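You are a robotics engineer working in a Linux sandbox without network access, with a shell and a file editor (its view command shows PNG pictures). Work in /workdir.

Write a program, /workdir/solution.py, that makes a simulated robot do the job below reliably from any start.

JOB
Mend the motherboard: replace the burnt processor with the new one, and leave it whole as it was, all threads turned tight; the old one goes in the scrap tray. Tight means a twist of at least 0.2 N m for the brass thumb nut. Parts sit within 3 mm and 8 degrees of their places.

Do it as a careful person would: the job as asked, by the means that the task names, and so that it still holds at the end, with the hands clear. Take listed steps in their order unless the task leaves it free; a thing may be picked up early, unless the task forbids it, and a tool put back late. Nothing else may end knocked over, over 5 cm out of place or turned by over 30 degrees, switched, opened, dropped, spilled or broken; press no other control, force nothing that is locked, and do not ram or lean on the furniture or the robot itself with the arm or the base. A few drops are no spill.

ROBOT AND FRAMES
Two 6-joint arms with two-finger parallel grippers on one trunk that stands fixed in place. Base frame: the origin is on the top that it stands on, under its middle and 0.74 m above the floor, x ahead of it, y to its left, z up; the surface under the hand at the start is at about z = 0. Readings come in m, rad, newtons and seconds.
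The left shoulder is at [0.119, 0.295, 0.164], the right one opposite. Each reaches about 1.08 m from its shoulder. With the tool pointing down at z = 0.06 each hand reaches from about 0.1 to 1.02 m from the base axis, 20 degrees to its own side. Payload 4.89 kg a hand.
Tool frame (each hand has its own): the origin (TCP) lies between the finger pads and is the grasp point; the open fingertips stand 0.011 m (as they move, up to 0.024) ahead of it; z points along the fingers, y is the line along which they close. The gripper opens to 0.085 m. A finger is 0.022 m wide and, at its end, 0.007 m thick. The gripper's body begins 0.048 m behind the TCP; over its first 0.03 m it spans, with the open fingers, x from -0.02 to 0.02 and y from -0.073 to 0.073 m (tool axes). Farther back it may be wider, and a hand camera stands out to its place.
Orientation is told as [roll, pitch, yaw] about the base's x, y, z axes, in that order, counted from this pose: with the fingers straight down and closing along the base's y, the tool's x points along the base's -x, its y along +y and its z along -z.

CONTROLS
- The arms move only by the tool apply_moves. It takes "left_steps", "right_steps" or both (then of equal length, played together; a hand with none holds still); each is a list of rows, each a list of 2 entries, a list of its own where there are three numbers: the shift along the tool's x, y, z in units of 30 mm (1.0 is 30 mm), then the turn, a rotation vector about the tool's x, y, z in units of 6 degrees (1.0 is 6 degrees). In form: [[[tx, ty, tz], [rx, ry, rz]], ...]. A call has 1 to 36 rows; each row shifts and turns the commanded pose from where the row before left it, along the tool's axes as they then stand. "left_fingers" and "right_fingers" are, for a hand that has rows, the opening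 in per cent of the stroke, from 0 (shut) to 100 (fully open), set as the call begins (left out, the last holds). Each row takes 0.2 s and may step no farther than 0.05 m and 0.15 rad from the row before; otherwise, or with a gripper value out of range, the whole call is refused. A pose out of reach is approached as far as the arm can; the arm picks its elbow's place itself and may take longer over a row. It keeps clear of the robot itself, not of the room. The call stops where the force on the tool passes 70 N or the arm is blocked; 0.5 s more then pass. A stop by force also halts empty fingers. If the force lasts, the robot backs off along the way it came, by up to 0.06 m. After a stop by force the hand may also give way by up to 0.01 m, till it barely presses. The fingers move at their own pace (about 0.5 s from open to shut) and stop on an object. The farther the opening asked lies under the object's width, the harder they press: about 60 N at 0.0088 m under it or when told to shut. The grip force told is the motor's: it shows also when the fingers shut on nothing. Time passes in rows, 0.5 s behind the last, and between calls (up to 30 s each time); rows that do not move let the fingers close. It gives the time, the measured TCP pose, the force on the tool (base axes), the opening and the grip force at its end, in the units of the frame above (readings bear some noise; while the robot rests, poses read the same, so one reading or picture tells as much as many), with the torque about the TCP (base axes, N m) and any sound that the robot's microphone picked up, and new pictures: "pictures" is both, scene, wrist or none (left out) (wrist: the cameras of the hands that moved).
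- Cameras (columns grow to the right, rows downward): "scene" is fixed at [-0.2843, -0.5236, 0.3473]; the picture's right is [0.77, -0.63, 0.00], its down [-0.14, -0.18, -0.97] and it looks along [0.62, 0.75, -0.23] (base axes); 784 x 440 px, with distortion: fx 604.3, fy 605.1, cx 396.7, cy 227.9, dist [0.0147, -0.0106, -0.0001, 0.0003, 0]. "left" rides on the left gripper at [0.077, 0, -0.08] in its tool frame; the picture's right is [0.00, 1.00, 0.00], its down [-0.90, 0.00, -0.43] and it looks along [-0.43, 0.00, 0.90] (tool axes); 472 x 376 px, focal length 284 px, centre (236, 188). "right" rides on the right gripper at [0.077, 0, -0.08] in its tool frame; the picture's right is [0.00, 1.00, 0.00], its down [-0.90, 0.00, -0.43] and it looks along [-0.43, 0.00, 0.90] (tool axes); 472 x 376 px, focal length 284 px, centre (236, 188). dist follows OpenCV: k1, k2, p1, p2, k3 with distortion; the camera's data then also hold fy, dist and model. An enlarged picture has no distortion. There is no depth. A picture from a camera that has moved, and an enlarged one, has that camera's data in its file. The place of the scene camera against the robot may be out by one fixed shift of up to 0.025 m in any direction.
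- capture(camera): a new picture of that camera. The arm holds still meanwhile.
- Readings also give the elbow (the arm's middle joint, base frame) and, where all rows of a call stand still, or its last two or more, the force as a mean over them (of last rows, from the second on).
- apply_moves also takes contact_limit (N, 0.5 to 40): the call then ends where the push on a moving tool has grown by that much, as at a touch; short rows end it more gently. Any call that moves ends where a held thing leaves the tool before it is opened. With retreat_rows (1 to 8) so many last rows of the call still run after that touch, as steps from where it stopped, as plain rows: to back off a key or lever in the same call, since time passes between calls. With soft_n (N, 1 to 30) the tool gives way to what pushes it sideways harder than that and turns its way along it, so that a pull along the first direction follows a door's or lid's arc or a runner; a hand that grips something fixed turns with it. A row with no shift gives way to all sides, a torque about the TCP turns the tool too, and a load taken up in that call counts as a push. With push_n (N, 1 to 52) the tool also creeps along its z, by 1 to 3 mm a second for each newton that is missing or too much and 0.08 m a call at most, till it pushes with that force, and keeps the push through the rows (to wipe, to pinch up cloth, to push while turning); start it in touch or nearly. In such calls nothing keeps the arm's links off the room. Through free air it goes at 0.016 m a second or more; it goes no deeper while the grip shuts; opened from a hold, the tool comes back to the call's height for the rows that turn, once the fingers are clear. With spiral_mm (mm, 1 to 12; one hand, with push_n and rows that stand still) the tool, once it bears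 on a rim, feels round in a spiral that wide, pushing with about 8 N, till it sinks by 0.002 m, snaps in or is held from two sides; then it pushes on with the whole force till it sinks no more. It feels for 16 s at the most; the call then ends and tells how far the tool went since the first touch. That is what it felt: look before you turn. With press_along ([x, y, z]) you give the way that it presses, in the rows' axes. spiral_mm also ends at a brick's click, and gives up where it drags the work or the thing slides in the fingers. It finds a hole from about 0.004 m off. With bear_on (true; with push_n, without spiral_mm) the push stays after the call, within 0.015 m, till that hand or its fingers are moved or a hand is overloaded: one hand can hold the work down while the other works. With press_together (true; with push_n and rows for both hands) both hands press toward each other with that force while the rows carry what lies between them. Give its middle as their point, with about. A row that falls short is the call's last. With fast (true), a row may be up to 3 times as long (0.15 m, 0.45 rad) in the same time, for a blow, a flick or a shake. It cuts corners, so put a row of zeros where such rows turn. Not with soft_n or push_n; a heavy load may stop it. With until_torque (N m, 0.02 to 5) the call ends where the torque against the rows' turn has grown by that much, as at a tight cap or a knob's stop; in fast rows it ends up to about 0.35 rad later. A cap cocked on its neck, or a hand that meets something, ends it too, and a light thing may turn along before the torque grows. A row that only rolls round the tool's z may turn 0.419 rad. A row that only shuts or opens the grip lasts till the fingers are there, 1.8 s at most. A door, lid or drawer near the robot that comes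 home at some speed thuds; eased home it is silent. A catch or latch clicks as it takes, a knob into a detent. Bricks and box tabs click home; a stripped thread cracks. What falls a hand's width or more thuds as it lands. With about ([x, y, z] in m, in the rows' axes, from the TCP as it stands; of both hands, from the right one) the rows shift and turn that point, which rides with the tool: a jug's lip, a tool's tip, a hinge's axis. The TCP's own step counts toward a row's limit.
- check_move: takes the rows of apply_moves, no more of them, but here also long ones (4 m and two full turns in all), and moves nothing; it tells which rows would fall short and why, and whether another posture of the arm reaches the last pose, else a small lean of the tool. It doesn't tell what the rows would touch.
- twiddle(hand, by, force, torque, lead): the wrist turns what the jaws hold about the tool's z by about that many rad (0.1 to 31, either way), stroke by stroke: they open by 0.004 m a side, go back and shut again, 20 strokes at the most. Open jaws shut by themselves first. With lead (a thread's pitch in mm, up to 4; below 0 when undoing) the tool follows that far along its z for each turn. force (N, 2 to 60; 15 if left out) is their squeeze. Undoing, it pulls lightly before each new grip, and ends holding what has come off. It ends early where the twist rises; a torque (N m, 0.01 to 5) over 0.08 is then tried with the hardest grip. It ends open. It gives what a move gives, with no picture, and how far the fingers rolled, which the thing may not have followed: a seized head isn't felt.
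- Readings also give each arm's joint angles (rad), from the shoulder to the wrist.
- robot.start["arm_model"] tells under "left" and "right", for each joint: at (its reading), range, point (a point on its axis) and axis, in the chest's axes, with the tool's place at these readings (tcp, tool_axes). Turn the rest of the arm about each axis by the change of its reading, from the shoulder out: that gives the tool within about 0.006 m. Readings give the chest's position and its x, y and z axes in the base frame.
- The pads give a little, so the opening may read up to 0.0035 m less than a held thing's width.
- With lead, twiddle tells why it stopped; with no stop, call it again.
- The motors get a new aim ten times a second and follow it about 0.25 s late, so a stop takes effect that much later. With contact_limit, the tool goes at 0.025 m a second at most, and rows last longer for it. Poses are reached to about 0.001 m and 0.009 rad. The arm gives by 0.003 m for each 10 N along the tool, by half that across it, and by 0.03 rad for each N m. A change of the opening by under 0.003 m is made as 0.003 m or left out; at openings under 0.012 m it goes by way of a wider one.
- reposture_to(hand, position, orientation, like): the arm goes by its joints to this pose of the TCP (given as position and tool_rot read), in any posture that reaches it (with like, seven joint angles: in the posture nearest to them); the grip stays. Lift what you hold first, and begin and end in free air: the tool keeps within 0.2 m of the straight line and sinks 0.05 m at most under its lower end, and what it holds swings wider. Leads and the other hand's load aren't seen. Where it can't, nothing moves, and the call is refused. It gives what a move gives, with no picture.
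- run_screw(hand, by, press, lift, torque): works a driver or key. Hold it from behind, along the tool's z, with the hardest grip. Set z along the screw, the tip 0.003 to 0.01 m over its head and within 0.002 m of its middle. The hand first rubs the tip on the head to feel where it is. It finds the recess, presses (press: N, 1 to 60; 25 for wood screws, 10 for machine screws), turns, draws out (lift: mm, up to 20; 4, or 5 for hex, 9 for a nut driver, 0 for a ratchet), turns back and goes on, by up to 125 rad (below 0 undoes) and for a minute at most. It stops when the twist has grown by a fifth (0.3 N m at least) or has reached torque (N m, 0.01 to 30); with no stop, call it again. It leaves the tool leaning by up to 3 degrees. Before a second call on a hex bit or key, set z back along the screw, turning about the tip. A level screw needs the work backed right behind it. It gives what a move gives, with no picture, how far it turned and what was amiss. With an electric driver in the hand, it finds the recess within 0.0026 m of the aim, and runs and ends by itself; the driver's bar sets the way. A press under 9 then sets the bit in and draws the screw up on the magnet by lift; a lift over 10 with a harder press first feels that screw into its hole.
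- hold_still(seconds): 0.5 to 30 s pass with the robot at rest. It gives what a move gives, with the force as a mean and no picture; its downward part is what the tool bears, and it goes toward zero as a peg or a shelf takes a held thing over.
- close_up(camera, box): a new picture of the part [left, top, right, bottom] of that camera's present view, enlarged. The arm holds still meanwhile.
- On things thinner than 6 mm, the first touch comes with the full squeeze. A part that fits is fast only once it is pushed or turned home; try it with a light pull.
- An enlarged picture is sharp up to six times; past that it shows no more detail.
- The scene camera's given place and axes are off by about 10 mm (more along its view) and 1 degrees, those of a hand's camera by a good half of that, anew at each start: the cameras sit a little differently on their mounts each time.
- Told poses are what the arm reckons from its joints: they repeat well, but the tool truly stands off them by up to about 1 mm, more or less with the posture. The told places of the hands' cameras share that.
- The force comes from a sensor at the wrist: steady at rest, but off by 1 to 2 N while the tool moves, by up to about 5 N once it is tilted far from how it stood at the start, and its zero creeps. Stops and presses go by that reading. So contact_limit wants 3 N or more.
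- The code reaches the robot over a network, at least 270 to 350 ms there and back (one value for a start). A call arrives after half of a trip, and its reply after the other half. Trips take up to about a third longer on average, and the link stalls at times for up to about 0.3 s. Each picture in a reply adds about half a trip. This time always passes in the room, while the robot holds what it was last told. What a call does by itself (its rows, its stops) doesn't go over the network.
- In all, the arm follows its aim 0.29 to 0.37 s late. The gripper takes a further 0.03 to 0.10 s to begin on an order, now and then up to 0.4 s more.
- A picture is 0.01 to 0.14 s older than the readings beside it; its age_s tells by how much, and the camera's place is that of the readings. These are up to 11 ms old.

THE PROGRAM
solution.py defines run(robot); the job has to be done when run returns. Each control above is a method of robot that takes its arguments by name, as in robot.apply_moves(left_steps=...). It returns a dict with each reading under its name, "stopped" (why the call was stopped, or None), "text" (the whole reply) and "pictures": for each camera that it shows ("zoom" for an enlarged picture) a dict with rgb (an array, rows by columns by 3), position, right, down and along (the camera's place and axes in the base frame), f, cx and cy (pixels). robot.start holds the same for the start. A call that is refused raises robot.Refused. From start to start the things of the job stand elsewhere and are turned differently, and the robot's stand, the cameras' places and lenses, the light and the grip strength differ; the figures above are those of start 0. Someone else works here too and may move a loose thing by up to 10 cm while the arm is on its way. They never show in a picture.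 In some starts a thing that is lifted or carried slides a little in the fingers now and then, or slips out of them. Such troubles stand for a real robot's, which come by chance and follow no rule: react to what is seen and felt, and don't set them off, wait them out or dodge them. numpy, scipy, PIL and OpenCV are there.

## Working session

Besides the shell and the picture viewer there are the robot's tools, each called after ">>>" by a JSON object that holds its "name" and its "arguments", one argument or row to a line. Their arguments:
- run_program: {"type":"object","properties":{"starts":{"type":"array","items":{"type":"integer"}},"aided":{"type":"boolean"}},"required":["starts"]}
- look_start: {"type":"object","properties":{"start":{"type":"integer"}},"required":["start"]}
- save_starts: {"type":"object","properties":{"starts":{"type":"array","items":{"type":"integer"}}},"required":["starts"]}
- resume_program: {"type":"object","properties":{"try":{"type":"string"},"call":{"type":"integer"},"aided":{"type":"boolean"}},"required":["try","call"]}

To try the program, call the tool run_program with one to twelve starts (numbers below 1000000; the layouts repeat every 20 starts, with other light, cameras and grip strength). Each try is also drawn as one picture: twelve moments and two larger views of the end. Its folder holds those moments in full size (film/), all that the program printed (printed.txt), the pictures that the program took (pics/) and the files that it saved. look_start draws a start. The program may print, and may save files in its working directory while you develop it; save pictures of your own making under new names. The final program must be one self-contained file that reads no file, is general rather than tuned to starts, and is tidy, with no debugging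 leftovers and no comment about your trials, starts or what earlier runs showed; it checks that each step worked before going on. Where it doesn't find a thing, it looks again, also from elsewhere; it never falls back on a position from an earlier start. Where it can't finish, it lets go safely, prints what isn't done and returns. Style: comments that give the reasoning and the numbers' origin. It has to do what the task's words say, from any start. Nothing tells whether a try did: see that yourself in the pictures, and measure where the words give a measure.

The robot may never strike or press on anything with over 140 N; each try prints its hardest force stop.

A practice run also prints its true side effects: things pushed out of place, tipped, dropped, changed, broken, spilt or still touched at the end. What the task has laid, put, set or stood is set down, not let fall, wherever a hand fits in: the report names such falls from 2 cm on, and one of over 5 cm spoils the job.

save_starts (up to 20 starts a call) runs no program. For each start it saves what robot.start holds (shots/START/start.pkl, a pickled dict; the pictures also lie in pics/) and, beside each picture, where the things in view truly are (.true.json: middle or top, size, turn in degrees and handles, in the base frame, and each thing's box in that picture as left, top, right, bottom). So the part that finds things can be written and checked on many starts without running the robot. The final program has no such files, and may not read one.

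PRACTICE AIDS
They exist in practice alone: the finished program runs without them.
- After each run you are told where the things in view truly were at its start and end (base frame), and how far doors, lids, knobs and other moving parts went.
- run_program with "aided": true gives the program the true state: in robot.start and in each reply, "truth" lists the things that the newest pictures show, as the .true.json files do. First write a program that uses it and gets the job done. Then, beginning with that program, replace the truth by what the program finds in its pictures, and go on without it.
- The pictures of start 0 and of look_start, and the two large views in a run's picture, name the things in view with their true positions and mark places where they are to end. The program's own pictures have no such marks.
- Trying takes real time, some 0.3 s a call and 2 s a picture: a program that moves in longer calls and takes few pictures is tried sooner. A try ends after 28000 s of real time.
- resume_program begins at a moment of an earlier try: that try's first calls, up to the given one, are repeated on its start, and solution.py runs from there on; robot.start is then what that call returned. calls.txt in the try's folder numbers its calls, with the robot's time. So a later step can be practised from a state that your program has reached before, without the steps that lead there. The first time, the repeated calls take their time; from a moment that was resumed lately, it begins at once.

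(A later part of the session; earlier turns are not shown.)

View /workdir/pics/m.png

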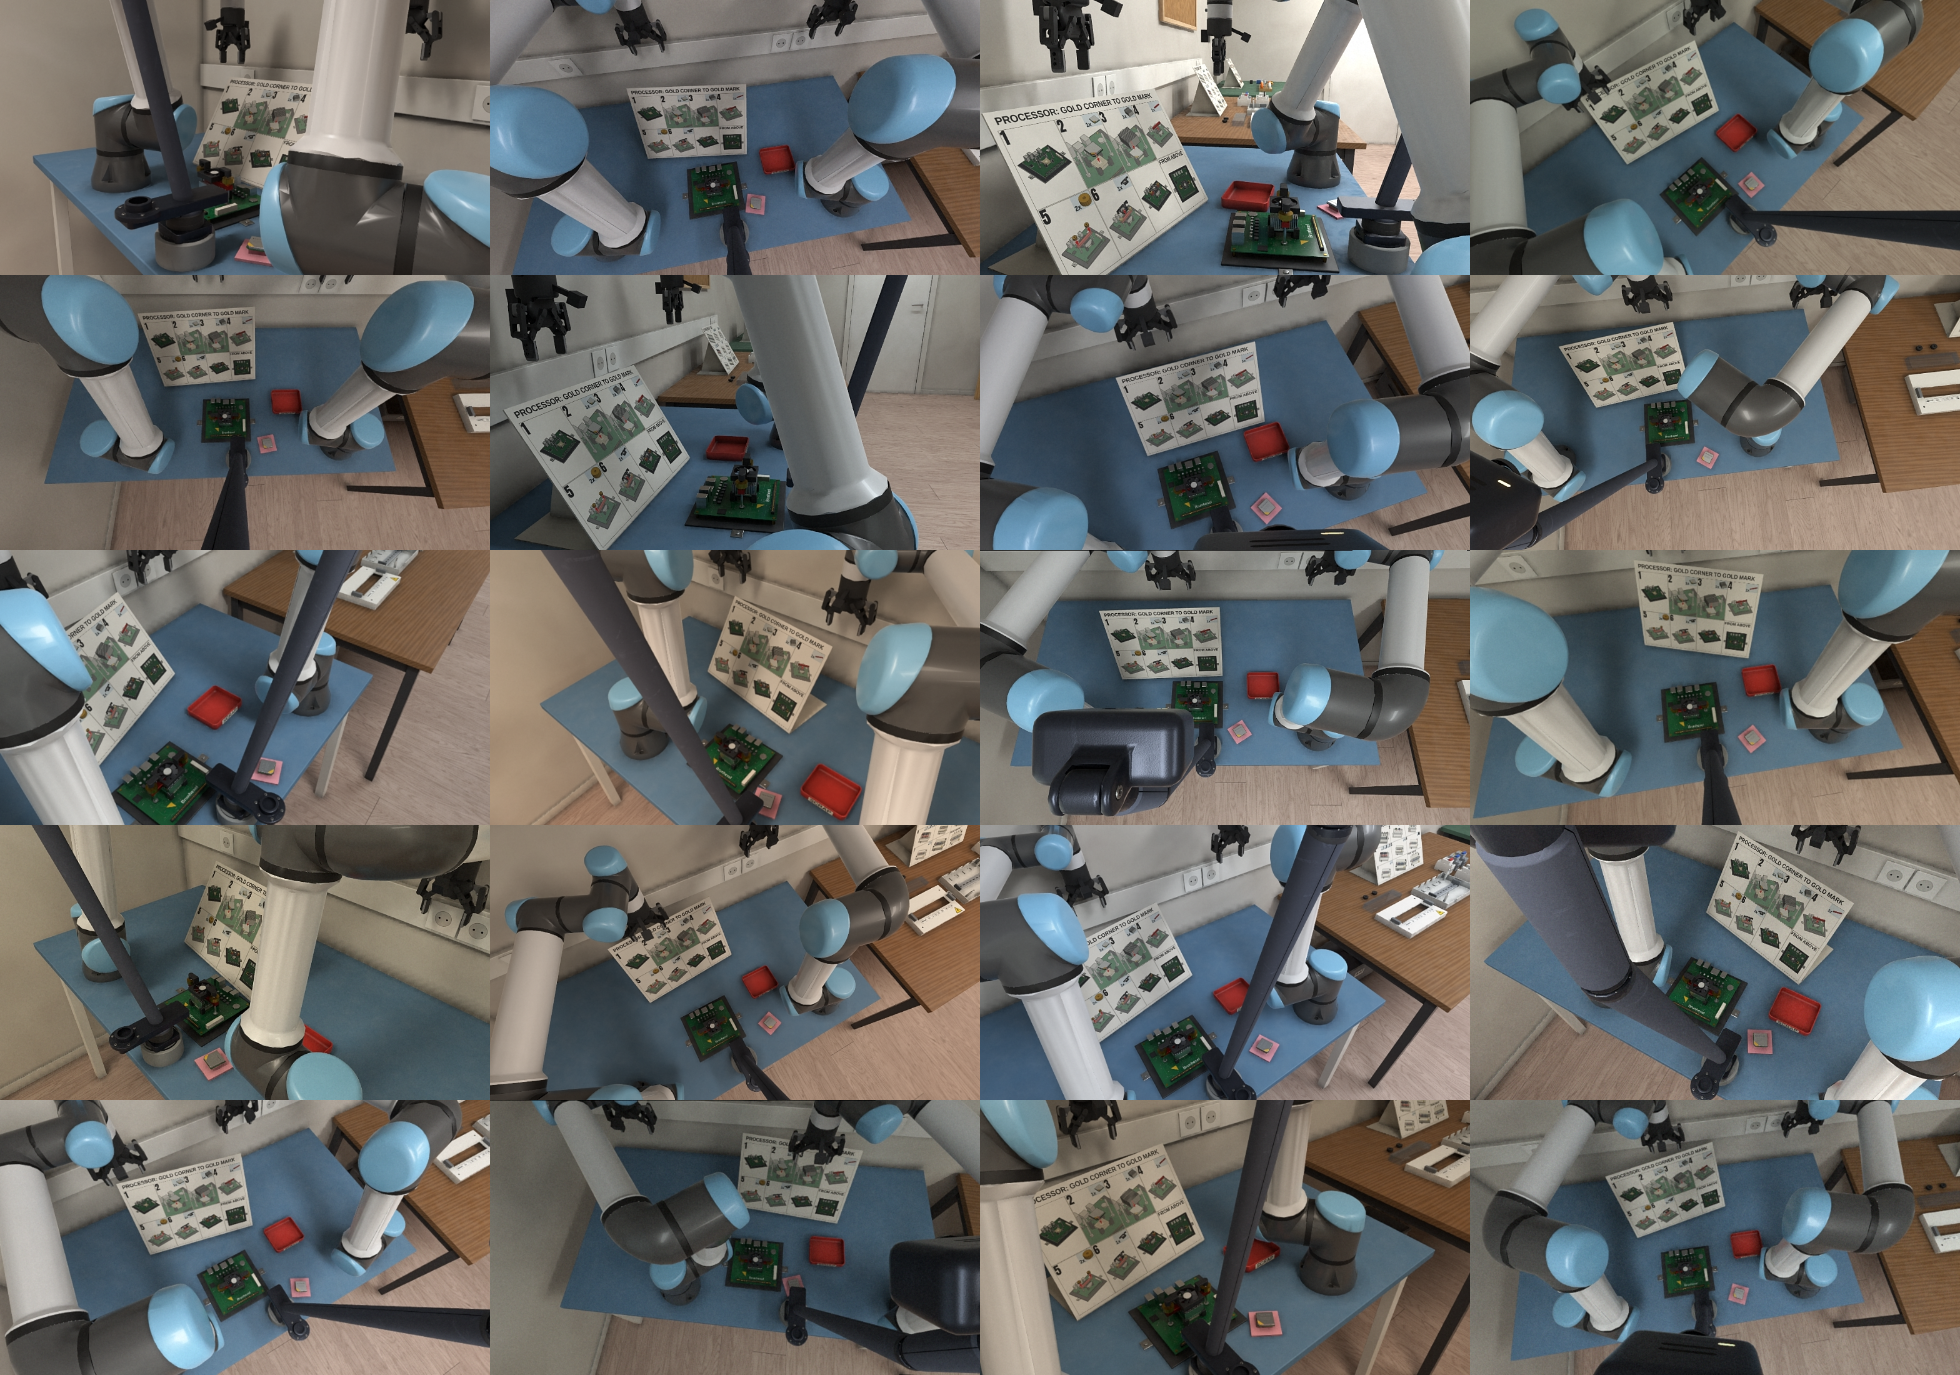

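```bash
cd /workdir && wc -l src/*.py && cat src/a_geometry.py src/b_shapes.py
```

```text
   99 src/a_geometry.py
  342 src/b_shapes.py
  289 src/c_vision.py
  263 src/d_hand.py
  945 src/e_job.py
 1938 total
"""Replace a motherboard's burnt processor.

The right arm does the work and sees through its wrist camera; the left one stays out of the way.
The order is the leaflet's: fan, thumb nuts, clamp bar and heat sink come off and wait on the bench,
the burnt processor goes to the scrap tray, and the new one and the cooler go on in reverse.

Every pose comes from fitting a wire model of the thing to a picture. Loose things are looked at
right before they are gripped (somebody may have moved them), and again in the hand right before
they are put in (they may have slid). Lengths are in m, those of the models in mm.
"""
from collections import namedtuple
from copy import copy
from itertools import chain, product, repeat

import cv2
import numpy as np
from scipy import ndimage, optimize
from scipy.spatial.transform import Rotation

MM = 0.001
DEG = np.pi / 180
X, Y, Z = np.eye(3)
inv = np.linalg.inv


class Trouble(Exception):
    """A step has failed in every way that the program knows."""


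# ---------------------------------------------------------------------------- poses (4 x 4)

def pose(axes=np.eye(3), place=(0, 0, 0)):
    result = np.eye(4)
    result[:3, :3], result[:3, 3] = axes, place
    return result


def twist(six):
    """The pose of a shift (first three numbers) and a rotation vector (last three)."""
    return pose(Rotation.from_rotvec(np.array(six[3:6], float)).as_matrix(), six[:3])


def shift(x=0.0, y=0.0, z=0.0):
    return pose(place=(x, y, z))


def turn(x=0.0, y=0.0, z=0.0):
    return twist([0, 0, 0, x, y, z])


def apply(frame, points):
    return np.asarray(points) @ frame[:3, :3].T + frame[:3, 3]


def rotation_vector(frame):
    return Rotation.from_matrix(frame[:3, :3]).as_rotvec()


def yaw_of(frame):
    return np.arctan2(frame[1, 0] - frame[0, 1], frame[0, 0] + frame[1, 1])


def tilt_of(frame):
    return np.arccos(np.clip(frame[2, 2], -1, 1))


def wrap(angle, period=2 * np.pi):
    return (angle + period / 2) % period - period / 2


def distance(a, b):
    """Level distance between two poses."""
    return np.linalg.norm(a[:2, 3] - b[:2, 3])


def span(reach, step):
    """Even steps from -reach to reach, through zero."""
    count = int(reach / step + 1e-6)
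    return np.arange(-count, count + 1) * step


def lattice(*axes):
    return np.stack(np.meshgrid(*axes, indexing='ij'), -1).reshape(-1, len(axes))


DOWN = pose(np.diag([-1.0, 1.0, -1.0]))     # the tool at orientation [0, 0, 0]


def upright(x, y, z, yaw):
    """A tool pose with the fingers straight down."""
    return shift(x, y, z) @ turn(z=yaw) @ DOWN


def tip_lead(gap):
    """How far the fingertips stand ahead of the TCP. They swing on 57 mm links, which
    gives the data sheet's 11 mm when open and 24 mm when shut."""
    return np.sqrt(0.05715 ** 2 - (gap / 2 - 0.0058) ** 2) - 0.0328


# ---------------------------------------------------------------------------- models

COLOURS = ('bench', 'green', 'red', 'pink', 'gold', 'brown', 'olive', 'grey', 'light', 'dark')


def rectangle(x0, x1, y0, y1):
    return np.array([[x0, y0], [x1, y0], [x1, y1], [x0, y1]], float)


def box(half_x, half_y):
    return rectangle(-half_x, half_x, -half_y, half_y)


def circle(radius, x=0.0, y=0.0, count=24):
    angle = (np.arange(count) + 0.5) * 2 * np.pi / count
    return np.c_[x + radius * np.cos(angle), y + radius * np.sin(angle)]


def rounded(x0, x1, y0, y1, radius):
    """A rectangle with round corners."""
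    centres = rectangle(x0 + radius, x1 - radius, y0 + radius, y1 - radius)[[2, 3, 0, 1]]
    return np.repeat(centres, 4, axis=0) + circle(radius, count=16)


def along(outline, step):
    """Points about a step apart on a closed outline, and its direction at each."""
    points, directions = [], []
    for a, b in zip(outline, np.roll(outline, -1, axis=0)):
        length = np.linalg.norm(b - a)
        count = max(1, round(length / step))
        points += [a + (b - a) * (k + 0.5) / count for k in range(count)]
        directions += [(b - a) / length] * count
    return np.array(points), np.array(directions)


def prism(outline, z0, z1):
    """A convex, anticlockwise outline drawn up from z0 to z1, as planes (normals, offsets)."""
    side = np.roll(outline, -1, axis=0) - outline
    normals = np.c_[side[:, 1], -side[:, 0]] / np.linalg.norm(side, axis=1)[:, None]
    offsets = np.r_[(normals * outline).sum(1), z1, -z0] * MM
    return np.r_[np.c_[normals, np.zeros(len(side))], [[0, 0, 1], [0, 0, -1]]], offsets


def blocked(points, eye, solids):
    """Which points have one of the solids between them and the eye."""
    result = np.zeros(len(points), bool)
    for normals, offsets in solids:
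        rate = (eye - points) @ normals.T
        rate[np.abs(rate) < 1e-12] = 1e-12
        crossing = (offsets - 0.1 * MM - points @ normals.T) / rate
        enters = np.where(rate < 0, crossing, 0).max(1)
        leaves = np.where(rate > 0, crossing, 1).min(1)
        result |= enters < leaves
    return result


class Shape:
    """What a thing looks like: edges, solids that hide edges, and spots of known colour.
    Its origin is the middle of its foot, with z up and y along the line of the studs."""

    def __init__(self, step):
        self.step = step
        self.solids, self.hulls = [], []        # as planes, and as corners
        self.points, self.directions = np.zeros((0, 3)), np.zeros((0, 3))
        self.spots, self.colours, self.weights = np.zeros((0, 3)), np.zeros(0, int), np.zeros(0)
        self.facing = np.zeros((0, 3))          # of each spot; zero for those beside the thing
        self.pinches = []       # where it can be gripped: (middle, closing line, width)
        self.downs = []         # what it can stand on: (direction, grasps that it takes to right it)
        self.ways_up = [np.eye(4)]      # the same as turns, without those that look alike
        self.tipping = 0        # let go at up to this tilt, it falls upright

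    def edge(self, outline, z, step=None):
        points, directions = along(outline, step or self.step)
        self.points = np.r_[self.points, np.c_[points, np.full(len(points), z)] * MM]
        self.directions = np.r_[self.directions, np.c_[directions, np.zeros(len(points))]]

    def solid(self, outline, z0, z1):
        self.solids.append(prism(outline, z0, z1))
        self.hulls.append(np.array([[x, y, z] for x, y in outline for z in (z0, z1)]) * MM)

    def block(self, outline, z0, z1):
        self.solid(outline, z0, z1)
        self.edge(outline, z0)
        self.edge(outline, z1)

    def paint(self, colour, spots, z, weight=1.0, facing=Z):
        """The spots have this colour; with a weight below zero they have another."""
        count = len(spots)
        self.spots = np.r_[self.spots, np.c_[np.array(spots), np.full(count, z)] * MM]
        self.colours = np.r_[self.colours, [COLOURS.index(colour)] * count]
        self.weights = np.r_[self.weights, [weight / count] * count]
        self.facing = np.r_[self.facing, np.broadcast_to(facing, (count, 3))]

    def paint_sides(self, colour, outline, heights, step):
        """About a third of the sides faces up when the thing has fallen over."""
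        spots, directions = along(outline, step)
        for z in heights:
            self.paint(colour, spots, z, 3 / len(heights), np.cross(np.c_[directions, 0 * spots[:, 0]], Z))

    def surround(self, colour, outline, height, step, weight=1.0):
        """The thing's colour ends within this outline, which keeps it from matching larger things."""
        for z in (0, height):
            self.paint(colour, along(outline, step)[0], z, -weight / 2, facing=0)

    def upright_edge(self, x, y, z0, z1):
        heights = np.linspace(z0, z1, 5)[1:-1]
        self.points = np.r_[self.points, lattice([x], [y], heights) * MM]
        self.directions = np.r_[self.directions, [[0, 0, 1]] * len(heights)]

    def pinch(self, middles, line, width):
        self.pinches += [(np.array(middle) * MM, np.array(line, float), width * MM) for middle in middles]

    def stands(self, sides, tipping, other_sides=()):
        self.downs = ([(-Z, 0), (Z, 2)] + [(sign * side, 1) for side in sides for sign in (-1, 1)]
                      + [(sign * side, 2) for side in other_sides for sign in (-1, 1)])
        self.ways_up += [turn(x=np.pi)] + [turn(*np.cross(Z, side) * np.pi / 2)
                                           for side in (*sides[:2], *other_sides)]
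        self.tipping = tipping * DEG

    def finished(self):
        """Edges along x, y and z each fix other things, so the rarer kind counts for more."""
        kind = np.abs(self.directions).argmax(1)
        self.worth = np.bincount(kind)[kind] ** -0.7
        self.worth /= self.worth.sum()
        self.low, self.high = self.points.min(0), self.points.max(0)
        self.low[2] = 0
        self.middle = (self.low + self.high) / 2
        self.radius = np.linalg.norm(self.points - self.middle, axis=1).max()
        self.moved = np.zeros_like(self.points)
        boxes = [map(np.linspace, hull.min(0), hull.max(0), (np.ptp(hull, axis=0) // 0.015 + 2).astype(int))
                 for hull in self.hulls if len(hull) == 8]
        self.skin = np.concatenate(self.hulls + [lattice(*axes) for axes in boxes])
        return self

    def corners(self, margin=0.0):
        return lattice(*zip(self.low - [margin, margin, 0], self.high + [margin, margin, 0]))


# The sizes below are measured on the parts, in rectified close-ups.
STUD_Y = 50          # the two studs stand this far to either side of the socket's middle
STUD_TOP, PCB_TOP = 94, 18.6
GOLD_MARK = np.array([[-30.5, 30.5], [-30.5, 47.5], [-47.5, 30.5]])


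def board_shape():
    """The bolted board with its cooler on. The origin lies on the bench under the socket."""
    shape = Shape(4)
    shape.edge(rectangle(-90, 110, -105, 105), 3.9)                     # base plate
    shape.edge(rectangle(-75, 95.1, -85.1, 85.1), PCB_TOP)
    shape.edge(GOLD_MARK, PCB_TOP, step=2)
    shape.edge(rectangle(-50, 2, -82.2, -72.1), 30)                     # white connector
    shape.edge(circle(9.3), 80.1)                                       # the fan's hub
    shape.solid(rectangle(-75, 95, -85, 85), 17, PCB_TOP)
    shape.solid(rectangle(-50, 2, -82.2, -72.1), PCB_TOP, 30)
    shape.solid(rectangle(72, 97, -50, 75), PCB_TOP, 38)                # ports
    shape.solid(box(27.5, 27.5), PCB_TOP, 80)
    for side in (-1, 1):
        shape.solid(circle(13, y=side * STUD_Y, count=12), 55, 80)
        shape.solid(rectangle(-8, 8, *sorted((side * 26, side * 57))), 55, 98)
    shape.paint('green', lattice([-55, -38, 30, 85], [-62, 62, 75]), PCB_TOP)
    shape.paint('bench', along(rectangle(-110, 130, -135, 135), 60)[0], 0, 0.5)
    shape.paint('dark', lattice([-22, 22], [-22, 22]), 80, 0.5)
    shape.paint('light', circle(4, count=4), 80, 0.5)
    shape.paint('light', lattice([-42, -24, -6], [-77]), 30, 0.5)
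    shape.paint('gold', [GOLD_MARK.mean(0)], PCB_TOP, 0.2)
    return shape.finished()


def body(*blocks):
    """A shape that is only kept clear of, from (outline, height) pairs."""
    shape = Shape(0)
    for outline, height in blocks:
        shape.solid(outline, 0, height)
    return shape


BOARD_BODY = body(
    (rectangle(-90, 110, -105, 105), 4), (box(10, 125), 9),                     # plate, bolts
    (rectangle(-75, 95, -85, 85), PCB_TOP), (rectangle(-69, -61, -64, 64), 27),     # board, slot
    (rectangle(-50, 2, -82, -72), 30), (rectangle(46, 65, -44, 44), 27),        # connector, capacitors
    (circle(10.5, 60, -68), 23), (rectangle(72, 97, -40, 72), 48),              # cell, ports
    (box(19, 19), 26), *((box(7.5, 7.5) + corner, 40) for corner in box(21.5, 21.5)),   # socket, guides
    *((circle(radius, y=y), top) for y in (-STUD_Y, STUD_Y) for radius, top in ((5.5, 25), (3.2, STUD_TOP))))
TRAY_BODY = body((box(65, 55), 4), *((rectangle(*wall), 26) for wall in (
    (-65, -61, -55, 55), (61, 65, -55, 55), (-65, 65, -55, -51), (-65, 65, 51, 55))))
PAD_BODY = body((box(35, 35), 3), (box(14, 14), 16))


def fan_shape():
    shape = Shape(3)
    shape.block(box(27.5, 27.5), 0, 12)
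    shape.edge(circle(9.3, count=48), 12.1)                             # the hub's white label
    for side in (-1, 1):
        arm = np.r_[[[-7, 30.5], [7, 30.5]], circle(7, y=STUD_Y, count=20)[:10]] * side
        shape.solid(arm, 14, 30)
        shape.edge(arm, 30, step=2)
        shape.solid(rectangle(-8, 8, *sorted((side * 26, side * 30.5))), 0, 30)
        shape.paint('dark', lattice([-4, 4], side * np.array([33, 42, 52])), 30, 0.5)
    shape.paint('light', np.r_[circle(7, count=6), [[0, 0]]], 12)
    shape.paint('dark', np.r_[lattice([-24, 24], [-24, -18, 18, 24]), circle(10.5, count=8)], 12)
    shape.paint('dark', lattice([-16, 16], [-52, -42, 42, 52]), 14, -0.5, facing=0)
    shape.paint('dark', np.r_[lattice([-24, 24], [-24, -18, 18, 24]), lattice([0], [-56, 0, 56])], 0,
                facing=-Z)
    shape.paint_sides('dark', box(27.5, 27.5), [6], 12)
    shape.pinch([(0, 0, 6)], X, 55)
    shape.pinch([(-21, 0, 6), (21, 0, 6)], Y, 55)                       # beside the arms
    shape.stands([X], 55)
    return shape.finished()


def nut_shape():
    shape = Shape(1.5)
    shape.block(circle(12.8, count=48), 5, 15)                          # mean of the flutes
    shape.solid(circle(6.4), 0, 5)
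    shape.edge(circle(6.4), 0)
    for z in (0, 15):
        shape.edge(circle(3.2, count=16), z)
    shape.paint('gold', np.r_[circle(11, count=12), circle(6, count=6)], 15)
    shape.paint('gold', circle(11, count=12), 5, facing=-Z)
    shape.paint_sides('gold', circle(12.8), [7, 13], 4)
    shape.paint_sides('gold', circle(6.4, count=12), [2], 4)
    shape.surround('gold', circle(16, count=12), 15, 10)
    across = [turn(z=angle)[:3, 0] for angle in np.arange(8) * np.pi / 8]
    for line in across:
        shape.pinch([(0, 0, 10)], line, 25.6)
    shape.pinch([(0, 0, 7.5)], Z, 15)
    shape.stands(across, 0)
    return shape.finished()


def bar_shape():
    shape = Shape(4)
    shape.solid(box(7, 59), 0, 10)
    shape.edge(box(7, 59), 0)
    shape.edge(box(6.8, 58.8), 10, step=2.5)                            # inside its chamfer
    for z, facing in ((10, Z), (0, -Z)):
        shape.paint('red', lattice([-4.5, 4.5], span(56, 14)), z, facing=facing)
        for side in (-1, 1):
            shape.edge(circle(3.9, y=side * STUD_Y, count=20), z)
    shape.paint_sides('red', box(7, 59), [5], 14)
    shape.surround('red', box(11, 63), 10, 12)
    for line, width in ((X, 14), (Z, 10)):
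        shape.pinch(lattice([0], [0, -40, 40], [5]), line, width)
    shape.stands([Y], 40, other_sides=[X])      # it is too long to be turned about its length
    shape.downs[1] = (Z, 0)                     # its top and its foot are alike
    del shape.ways_up[1]
    return shape.finished()


def sink_shape():
    shape = Shape(10)
    shape.solid(box(25, 25), 0, 3)
    shape.edge(box(25, 25), 0, step=4)
    fins = np.linspace(-24.2, 24.2, 15)
    for x in fins:
        top = 24 if abs(x) < 8 else 26                                  # the groove for the bar
        fin = rectangle(x - 0.8, x + 0.8, -25, 25)
        shape.solid(fin, 0, top)
        shape.edge(fin, top)
        for corner in fin[[0, 2]]:
            shape.upright_edge(*corner, 3, top)
        shape.paint('light', lattice([x], [-22, 0, 22]), top, 0.5 / len(fins))
    shape.paint('grey', lattice(span(21, 7), span(21, 7)), 25)
    shape.paint('light', lattice(span(21, 14), span(21, 14)), 0, facing=-Z)
    shape.paint_sides('grey', box(25, 25), [5, 21], 12)
    shape.surround('grey', box(29, 29), 26, 12)
    for line in (X, Y):
        shape.pinch([(0, 0, 13)], line, 50)
    shape.stands([X, Y], 40)
    return shape.finished()


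def processor_shape(colour, underside):
    """The cut, gold corner is at (-x, +y), as it is in the socket."""
    def cut_square(half, cut):
        return np.array([[-half, -half], [half, -half], [half, half],
                         [cut - half, half], [-half, half - cut]])

    shape = Shape(2)
    shape.block(cut_square(20, 5.5), 0, 2)
    shape.solid(cut_square(18.7, 4.7), 2, 6)
    shape.edge(cut_square(18.7, 4.7), 6)
    shape.edge(np.array([[-18.6, 5.2], [-5.2, 18.6]]), 6)
    band = np.array([[-16, 11], [-13.5, 13.5], [-11, 16]])
    shape.paint('gold', band, 6, 0.5)
    shape.paint(colour, along(box(16, 16), 8)[0][:10], 6)
    shape.paint(colour, lattice([-15.5], [-10, -2]), 6, 0.2)
    shape.paint(underside, lattice(span(16, 16), span(16, 16)), 0, facing=-Z)
    shape.surround(colour, box(24, 24), 6, 12, 0.7)
    shape.paint(underside, along(box(24, 24), 12)[0], 0, -0.7, facing=-Z)
    for line in (X, Y):
        shape.pinch([(0, 0, 2)], line, 40)
    shape.stands([], 80)
    return shape.finished()


def tray_shape():
    shape = Shape(5)
    shape.edge(rounded(-65, 65, -55, 55, 12), 26)
    shape.edge(rounded(-65, 65, -55, 55, 12), 0)
    shape.solid(rounded(-65, 65, -55, 55, 12), 0, 26)
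    shape.paint('red', along(box(58, 48), 16)[0], 26)
    shape.surround('red', box(73, 63), 26, 16)
    return shape.finished()


def pad_shape():
    """The pink pad on which the new processor waits."""
    shape = Shape(5)
    shape.solid(box(35, 35), 0, 3)
    shape.solid(box(20, 20), 3, 22)
    shape.edge(box(35, 35), 3)
    shape.paint('pink', along(box(30, 30), 12)[0], 3)
    shape.surround('pink', box(42, 42), 3, 16)
    return shape.finished()


def finger_solids(gap):
    """The fingers and their links in the tool's frame, a little oversize."""
    inner, tip = gap / 2 / MM, tip_lead(gap) / MM
    solids = []
    for side in (-1, 1):
        for width, y0, y1, z in ((12, inner - 0.3, inner + 10, tip + 1),
                                 (16, inner + 5, inner + 60, tip - 12),
                                 (20, max(0.8 * inner, 7), 70, tip - 51)):
            solids.append(prism(rectangle(-width, width, *sorted((side * y0, side * y1))), -60, z))
    return solids


def hand_skin(gap):
    """Points on the outside of the fingers, gripper, camera and wrist, in the tool's frame."""
    inner, tip = gap / 2 / MM, tip_lead(gap) / MM
    finger = np.r_[lattice(span(11, 5.5), inner + np.array([0, 3.7, 7.5]), [tip]),
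                   lattice([-11, 11], [inner, inner + 8], tip - np.array([6, 12, 20])),
                   lattice([-12, 0, 12], [inner, inner + 13], [tip - 30]),
                   lattice(span(19, 9.5), inner + np.array([0, 15, 30]), [tip - 45]),
                   lattice(span(20, 10), np.arange(0, 74, 12), [-48])]
    camera = np.array([[x, y, z] for y in span(24, 12)
                       for x, z in ((56, -84), (70, -78), (84, -72), (98, -66), (110, -92))])
    rings = [np.c_[circle(radius, count=20), np.full(20, z)]
             for radius, z in ((40, -78), (40, -130), (48, -190), (70, -250), (110, -330))]
    return np.concatenate([finger, finger * [1, -1, 1], camera, *rings]) * MM
```

```bash
cd /workdir && cat src/d_hand.py
```

```text
# ---------------------------------------------------------------------------- the hand

class Dropped(Exception):
    """What the hand held has left it."""


STILL = [[0, 0, 0], [0, 0, 0]]
OPEN = 0.085
ROW_SHIFT, ROW_TURN, ROW_ROLL = 0.045, 0.14, 0.41    # just under what a row may do
WRIST_RANGE = 2.9                                    # of the last joint's 3.05 rad either way


class Hand:
    """One arm. Moves are planned from the measured pose, so errors do not add up."""

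    def __init__(self, robot, side):
        self.robot, self.side = robot, side
        model = robot.start['arm_model'][side]
        shoulder = np.array(model['point'][0])
        self.base = (shoulder + robot.start['chest position'])[:2]
        self.wrist_offset = (np.array(model['point'][-1]) - shoulder) @ model['axis'][1]
        self.asked = None       # the opening last asked for
        self.load = None        # the part that is held
        self.snapped = False    # a push fit has been heard to go home
        self.read(robot.start)

    def read(self, reply):
        def reading(name):
            return np.array(reply[f'{self.side}_{name}'])

        self.reply = reply
        axes = Rotation.from_euler('xyz', reading('tool_rot')).as_matrix()
        self.tool = pose(axes, reading('position')) @ DOWN
        self.force, self.moment = reading('wrist_force'), reading('moment')
        self.gap, self.wrist = float(reading('finger_gap')), reading('joint angles')[-1]
        self.snapped |= any('snap' in line for line in reply['text'].splitlines() if 'heard' in line)
        # Without a thing between them, the fingers reach the opening that was asked for.
        if self.load and self.gap < self.asked + 1.2 * MM:
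            self.load = None
            raise Dropped

    def wrist_at(self, goal):
        """The last joint's angle at a pose: it takes up what the first joint turns."""
        def heading(tool):
            x, y = apply(tool, [0, 0, -0.25])[:2] - self.base     # the wrist is 0.25 m up the tool
            aside = np.clip(self.wrist_offset / np.hypot(x, y), -1, 1)
            return np.arctan2(y, x) - np.arcsin(aside) - yaw_of(tool @ DOWN)

        return wrap(self.wrist + heading(goal) - heading(self.tool))

    def turning(self, goal):
        """A function from the share of the way to the tool's axes, and the whole angle. The turn
        goes the way round that keeps the wrist within its range."""
        start = self.tool
        spin = wrap(yaw_of(goal @ DOWN) - yaw_of(start @ DOWN))
        spin -= 2 * np.pi * round((self.wrist_at(goal) - self.wrist + spin) / (2 * np.pi))
        lean = rotation_vector(turn(z=-spin) @ goal @ inv(start))
        return (lambda share: (turn(z=share * spin) @ turn(*share * lean) @ start)[:3, :3],
                abs(spin) + np.linalg.norm(lean))

    def stations(self, places, shares, angle, step):
        """Rows of (x, y, z, share of the turn) from here through the places.
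        A place that is given twice makes a pause, so that the corner there is not cut."""
        result = [np.r_[self.tool[:3, 3], 0]]
        for station in np.c_[places, shares]:
            leg = station - result[-1]
            count = int(max(np.linalg.norm(leg[:3]) / step, leg[3] * angle / ROW_TURN) - 1e-6) + 1
            result += list(np.linspace(result[-1], station, count + 1)[1:])
        return np.array(result[1:])

    def through(self, places, shares, goal, step=ROW_SHIFT):
        """Row poses from here through the places, turned by those shares of the way to the goal."""
        axes_at, angle = self.turning(goal)
        return [pose(axes_at(share), place) for *place, share in self.stations(places, shares, angle, step)]

    def line(self, goal, step=ROW_SHIFT):
        return self.through([goal[:3, 3]], [1], goal, step)

    def rows(self, path):
        rows, at = [], self.tool
        for goal in path:
            step = inv(at) @ goal
            moved, turned = np.round(step[:3, 3], 4), rotation_vector(step)    # the robot rounds so
            rows.append([(moved / 0.03).tolist(), (turned / (6 * DEG)).tolist()])
            at = at @ twist(np.r_[moved, turned])
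        return rows

    def play(self, rows, gap=None, **options):
        if gap is not None:
            self.asked = gap
            options[f'{self.side}_fingers'] = float(np.clip(100 * gap / OPEN, 0, 100))
        self.read(self.robot.apply_moves(**{f'{self.side}_steps': rows}, **options))
        return not self.reply['stopped']

    def follow(self, path, gap=None, **options):
        """True if the tool got to the path's end. A row that falls short reports no stop."""
        for first in range(0, len(path), 35):
            part = path[first:first + 35]
            if not self.play(self.rows(part) + [STILL], gap, **options):
                return False
            if np.linalg.norm(self.tool[:3, 3] - part[-1][:3, 3]) > 12 * MM:
                return False
        return True

    def move(self, goal, step=ROW_SHIFT, **options):
        return self.follow(self.line(goal, step), **options)

    def rise(self, height, **options):
        """Straight up to that height of the TCP, unless it is higher already."""
        return self.move(shift(z=max(height - self.tool[2, 3], 0)) @ self.tool, **options)

    def settle(self, goal):
        """Take out what friction in the joints has left of a move."""
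        for _ in range(3):
            error = inv(self.tool) @ goal
            if (np.linalg.norm(error[:3, 3]) < 0.3 * MM
                    and np.linalg.norm(rotation_vector(error)) < 0.25 * DEG):
                return
            self.move(goal, contact_limit=8)

    def set_gap(self, gap):
        self.play([STILL], gap)

    def release(self, gap):
        self.load = None
        self.set_gap(gap)

    def roll(self, angle, sink=0.0, **options):
        """Turn about the fingers' direction (clockwise from above), sinking evenly meanwhile."""
        count = max(1, int(np.ceil(abs(angle) / ROW_ROLL)))
        depths = np.diff(np.round(np.linspace(0, sink, count + 1), 4))
        return self.play([[[0, 0, float(depth / 0.03)], [0, 0, float(angle / count / (6 * DEG))]]
                          for depth in depths], **options)

    def can_follow(self, path):
        """The check takes longer rows than a move, so every few poses will do."""
        path = path[::-(len(path) // 16 + 1)][::-1]
        text = self.robot.check_move(**{f'{self.side}_steps': self.rows(path)})['text']
        return 'every row is in reach' in text

    def can_reach(self, goal, *beyond):
        """Whether the arm can go to the goal from straight above, and on from there."""
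        if abs(self.wrist_at(goal)) > WRIST_RANGE:
            return False
        height = max(self.tool[2, 3], goal[2, 3])
        places = [[*self.tool[:2, 3], height], [*goal[:2, 3], height], goal[:3, 3]]
        return self.can_follow(self.through(places, [0, 1, 1], goal, step=0.3)[::-3][::-1] + list(beyond))


class Eye:
    """The hand's camera."""

    def __init__(self, robot, hand):
        self.robot, self.hand = robot, hand
        self.mount_error = np.eye(4)
        self.bench_chroma = None
        self.whole = self.view(robot.start['pictures'][hand.side])
        self.mount = inv(hand.tool) @ self.whole.told

    def view(self, picture):
        return View(picture, self.hand.tool, self.hand.gap, self.mount_error, self.bench_chroma)

    def wide(self):
        return self.view(self.robot.capture(camera=self.hand.side)['pictures'][self.hand.side])

    def close(self, shape, frame, margin):
        """An enlarged picture of a shape and so much of its surroundings."""
        return self.enlarged(apply(frame, shape.corners(margin)))

    def enlarged(self, points):
        camera = self.hand.tool @ self.mount @ self.mount_error
        size = self.whole.size
        pixels = self.whole.project(apply(inv(camera), points))
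        low, high = np.clip(pixels.min(0), 0, size), np.clip(pixels.max(0), 0, size)
        extent = size * max(((high - low) / size).max(), 1 / 5)
        corner = np.clip((low + high - extent) / 2, 0, size - extent)
        reply = self.robot.close_up(camera=self.hand.side,
                                    box=[int(v) for v in np.r_[corner, corner + extent]])
        return self.view(reply['pictures']['zoom'])


OVER_LEAFLET = 0.3          # it is 0.265 m tall


class Bench:
    """A map of the bench in 1 cm cells: where it is bare, and how far tall things are."""
    CELL = 0.01

    def __init__(self):
        self.axes = np.arange(-0.15, 0.9, self.CELL), np.arange(-1.0, 1.0, self.CELL)
        self.form = tuple(map(len, self.axes))
        self.cells = lattice(*self.axes, [0])
        self.bare = np.zeros(len(self.cells), bool)
        self.clearance = self.low = self.high = None

    def add(self, view):
        seen = view.shows(self.cells)
        column, row = np.round(view.pixels(self.cells[seen])).astype(int).T
        self.bare[seen] |= view.colours()[row, column, COLOURS.index('bench')] > 0.5

    def under(self, shape, frame, margin=0.0):
        points = apply(inv(frame), self.cells + [0, 0, frame[2, 3]])[:, :2]
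        return ((points > shape.low[:2] - margin) & (points < shape.high[:2] + margin)).all(1)

    def distance_from(self, mask):
        return ndimage.distance_transform_edt(~mask.reshape(self.form), sampling=self.CELL).ravel()

    def finish(self, low_things):
        """What is neither bare nor one of these things counts as tall: the leaflet, the robot's
        own parts, and all that was not seen."""
        top = self.cells[ndimage.binary_opening(self.bare.reshape(self.form), np.ones((3, 3))).ravel()]
        self.low, self.high = top.min(0), top.max(0)
        tall = ~self.bare
        for thing in low_things:
            tall &= ~self.under(thing.shape, thing.frame, 0.025)
        tall = ndimage.binary_opening(tall.reshape(self.form), np.ones((3, 3)))
        self.clearance = self.distance_from(tall) - self.distance_from(~tall)

    def room(self, places):
        """The distance from each place to the nearest tall thing; below zero within one."""
        index = np.round((np.asarray(places)[..., :2] - self.cells[0, :2]) / self.CELL).astype(int)
        index = np.clip(index, 0, np.array(self.form) - 1)
        return self.clearance.reshape(self.form)[index[..., 0], index[..., 1]]

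    def overhang(self, points):
        """How far the points reach over the bench's back or ends, where there are walls.
        A cable duct stands out from the back wall, from about 0.15 m up."""
        x, y, z = points.T
        return np.max([x + 0.05 * (z > 0.13) - self.high[0], y - self.high[1], self.low[1] - y])

    def intrusion(self, points):
        """How far the points reach into the tall things; -2 cm if they keep well off."""
        return max(-self.room(points[points[:, 2] < OVER_LEAFLET]).min(initial=0.02), self.overhang(points))

    def is_free(self, points):
        """Whether the points keep off the tall things, whose outline is wider than their tops."""
        return (self.overhang(points) < self.CELL / 2
                and (points[:, 2] > np.minimum(-2.5 * self.room(points), OVER_LEAFLET) - 5 * MM).all())


class Relief:
    """How high the known things stand, each made wider by a margin (below zero: narrower)."""
    CELL, CORNER, SIZE = 2 * MM, np.array([-0.15, -1.0]), np.array([500, 1000])

    def __init__(self, things, margin):
        heights = np.zeros(self.SIZE[::-1], np.float32)
        hulls = [apply(thing.frame, hull) for thing in things for hull in thing.body.hulls]
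        for hull in sorted(hulls, key=lambda hull: hull[:, 2].max()):
            cv2.fillConvexPoly(heights, cv2.convexHull(self.index(hull)), hull[:, 2].max())
        size = 2 * round(abs(margin) / self.CELL) + 1
        self.heights = (cv2.dilate if margin > 0 else cv2.erode)(heights, np.ones((size, size), np.uint8))

    def index(self, points):
        index = np.round((points[..., :2] - self.CORNER) / self.CELL)
        return np.clip(index, 0, self.SIZE - 1).astype(np.int32)

    def under(self, points):
        index = self.index(points)
        return self.heights[index[..., 1], index[..., 0]]

    def clearance(self, points):
        """How far the points could sink."""
        return (points[:, 2] - self.under(points)).min()
```

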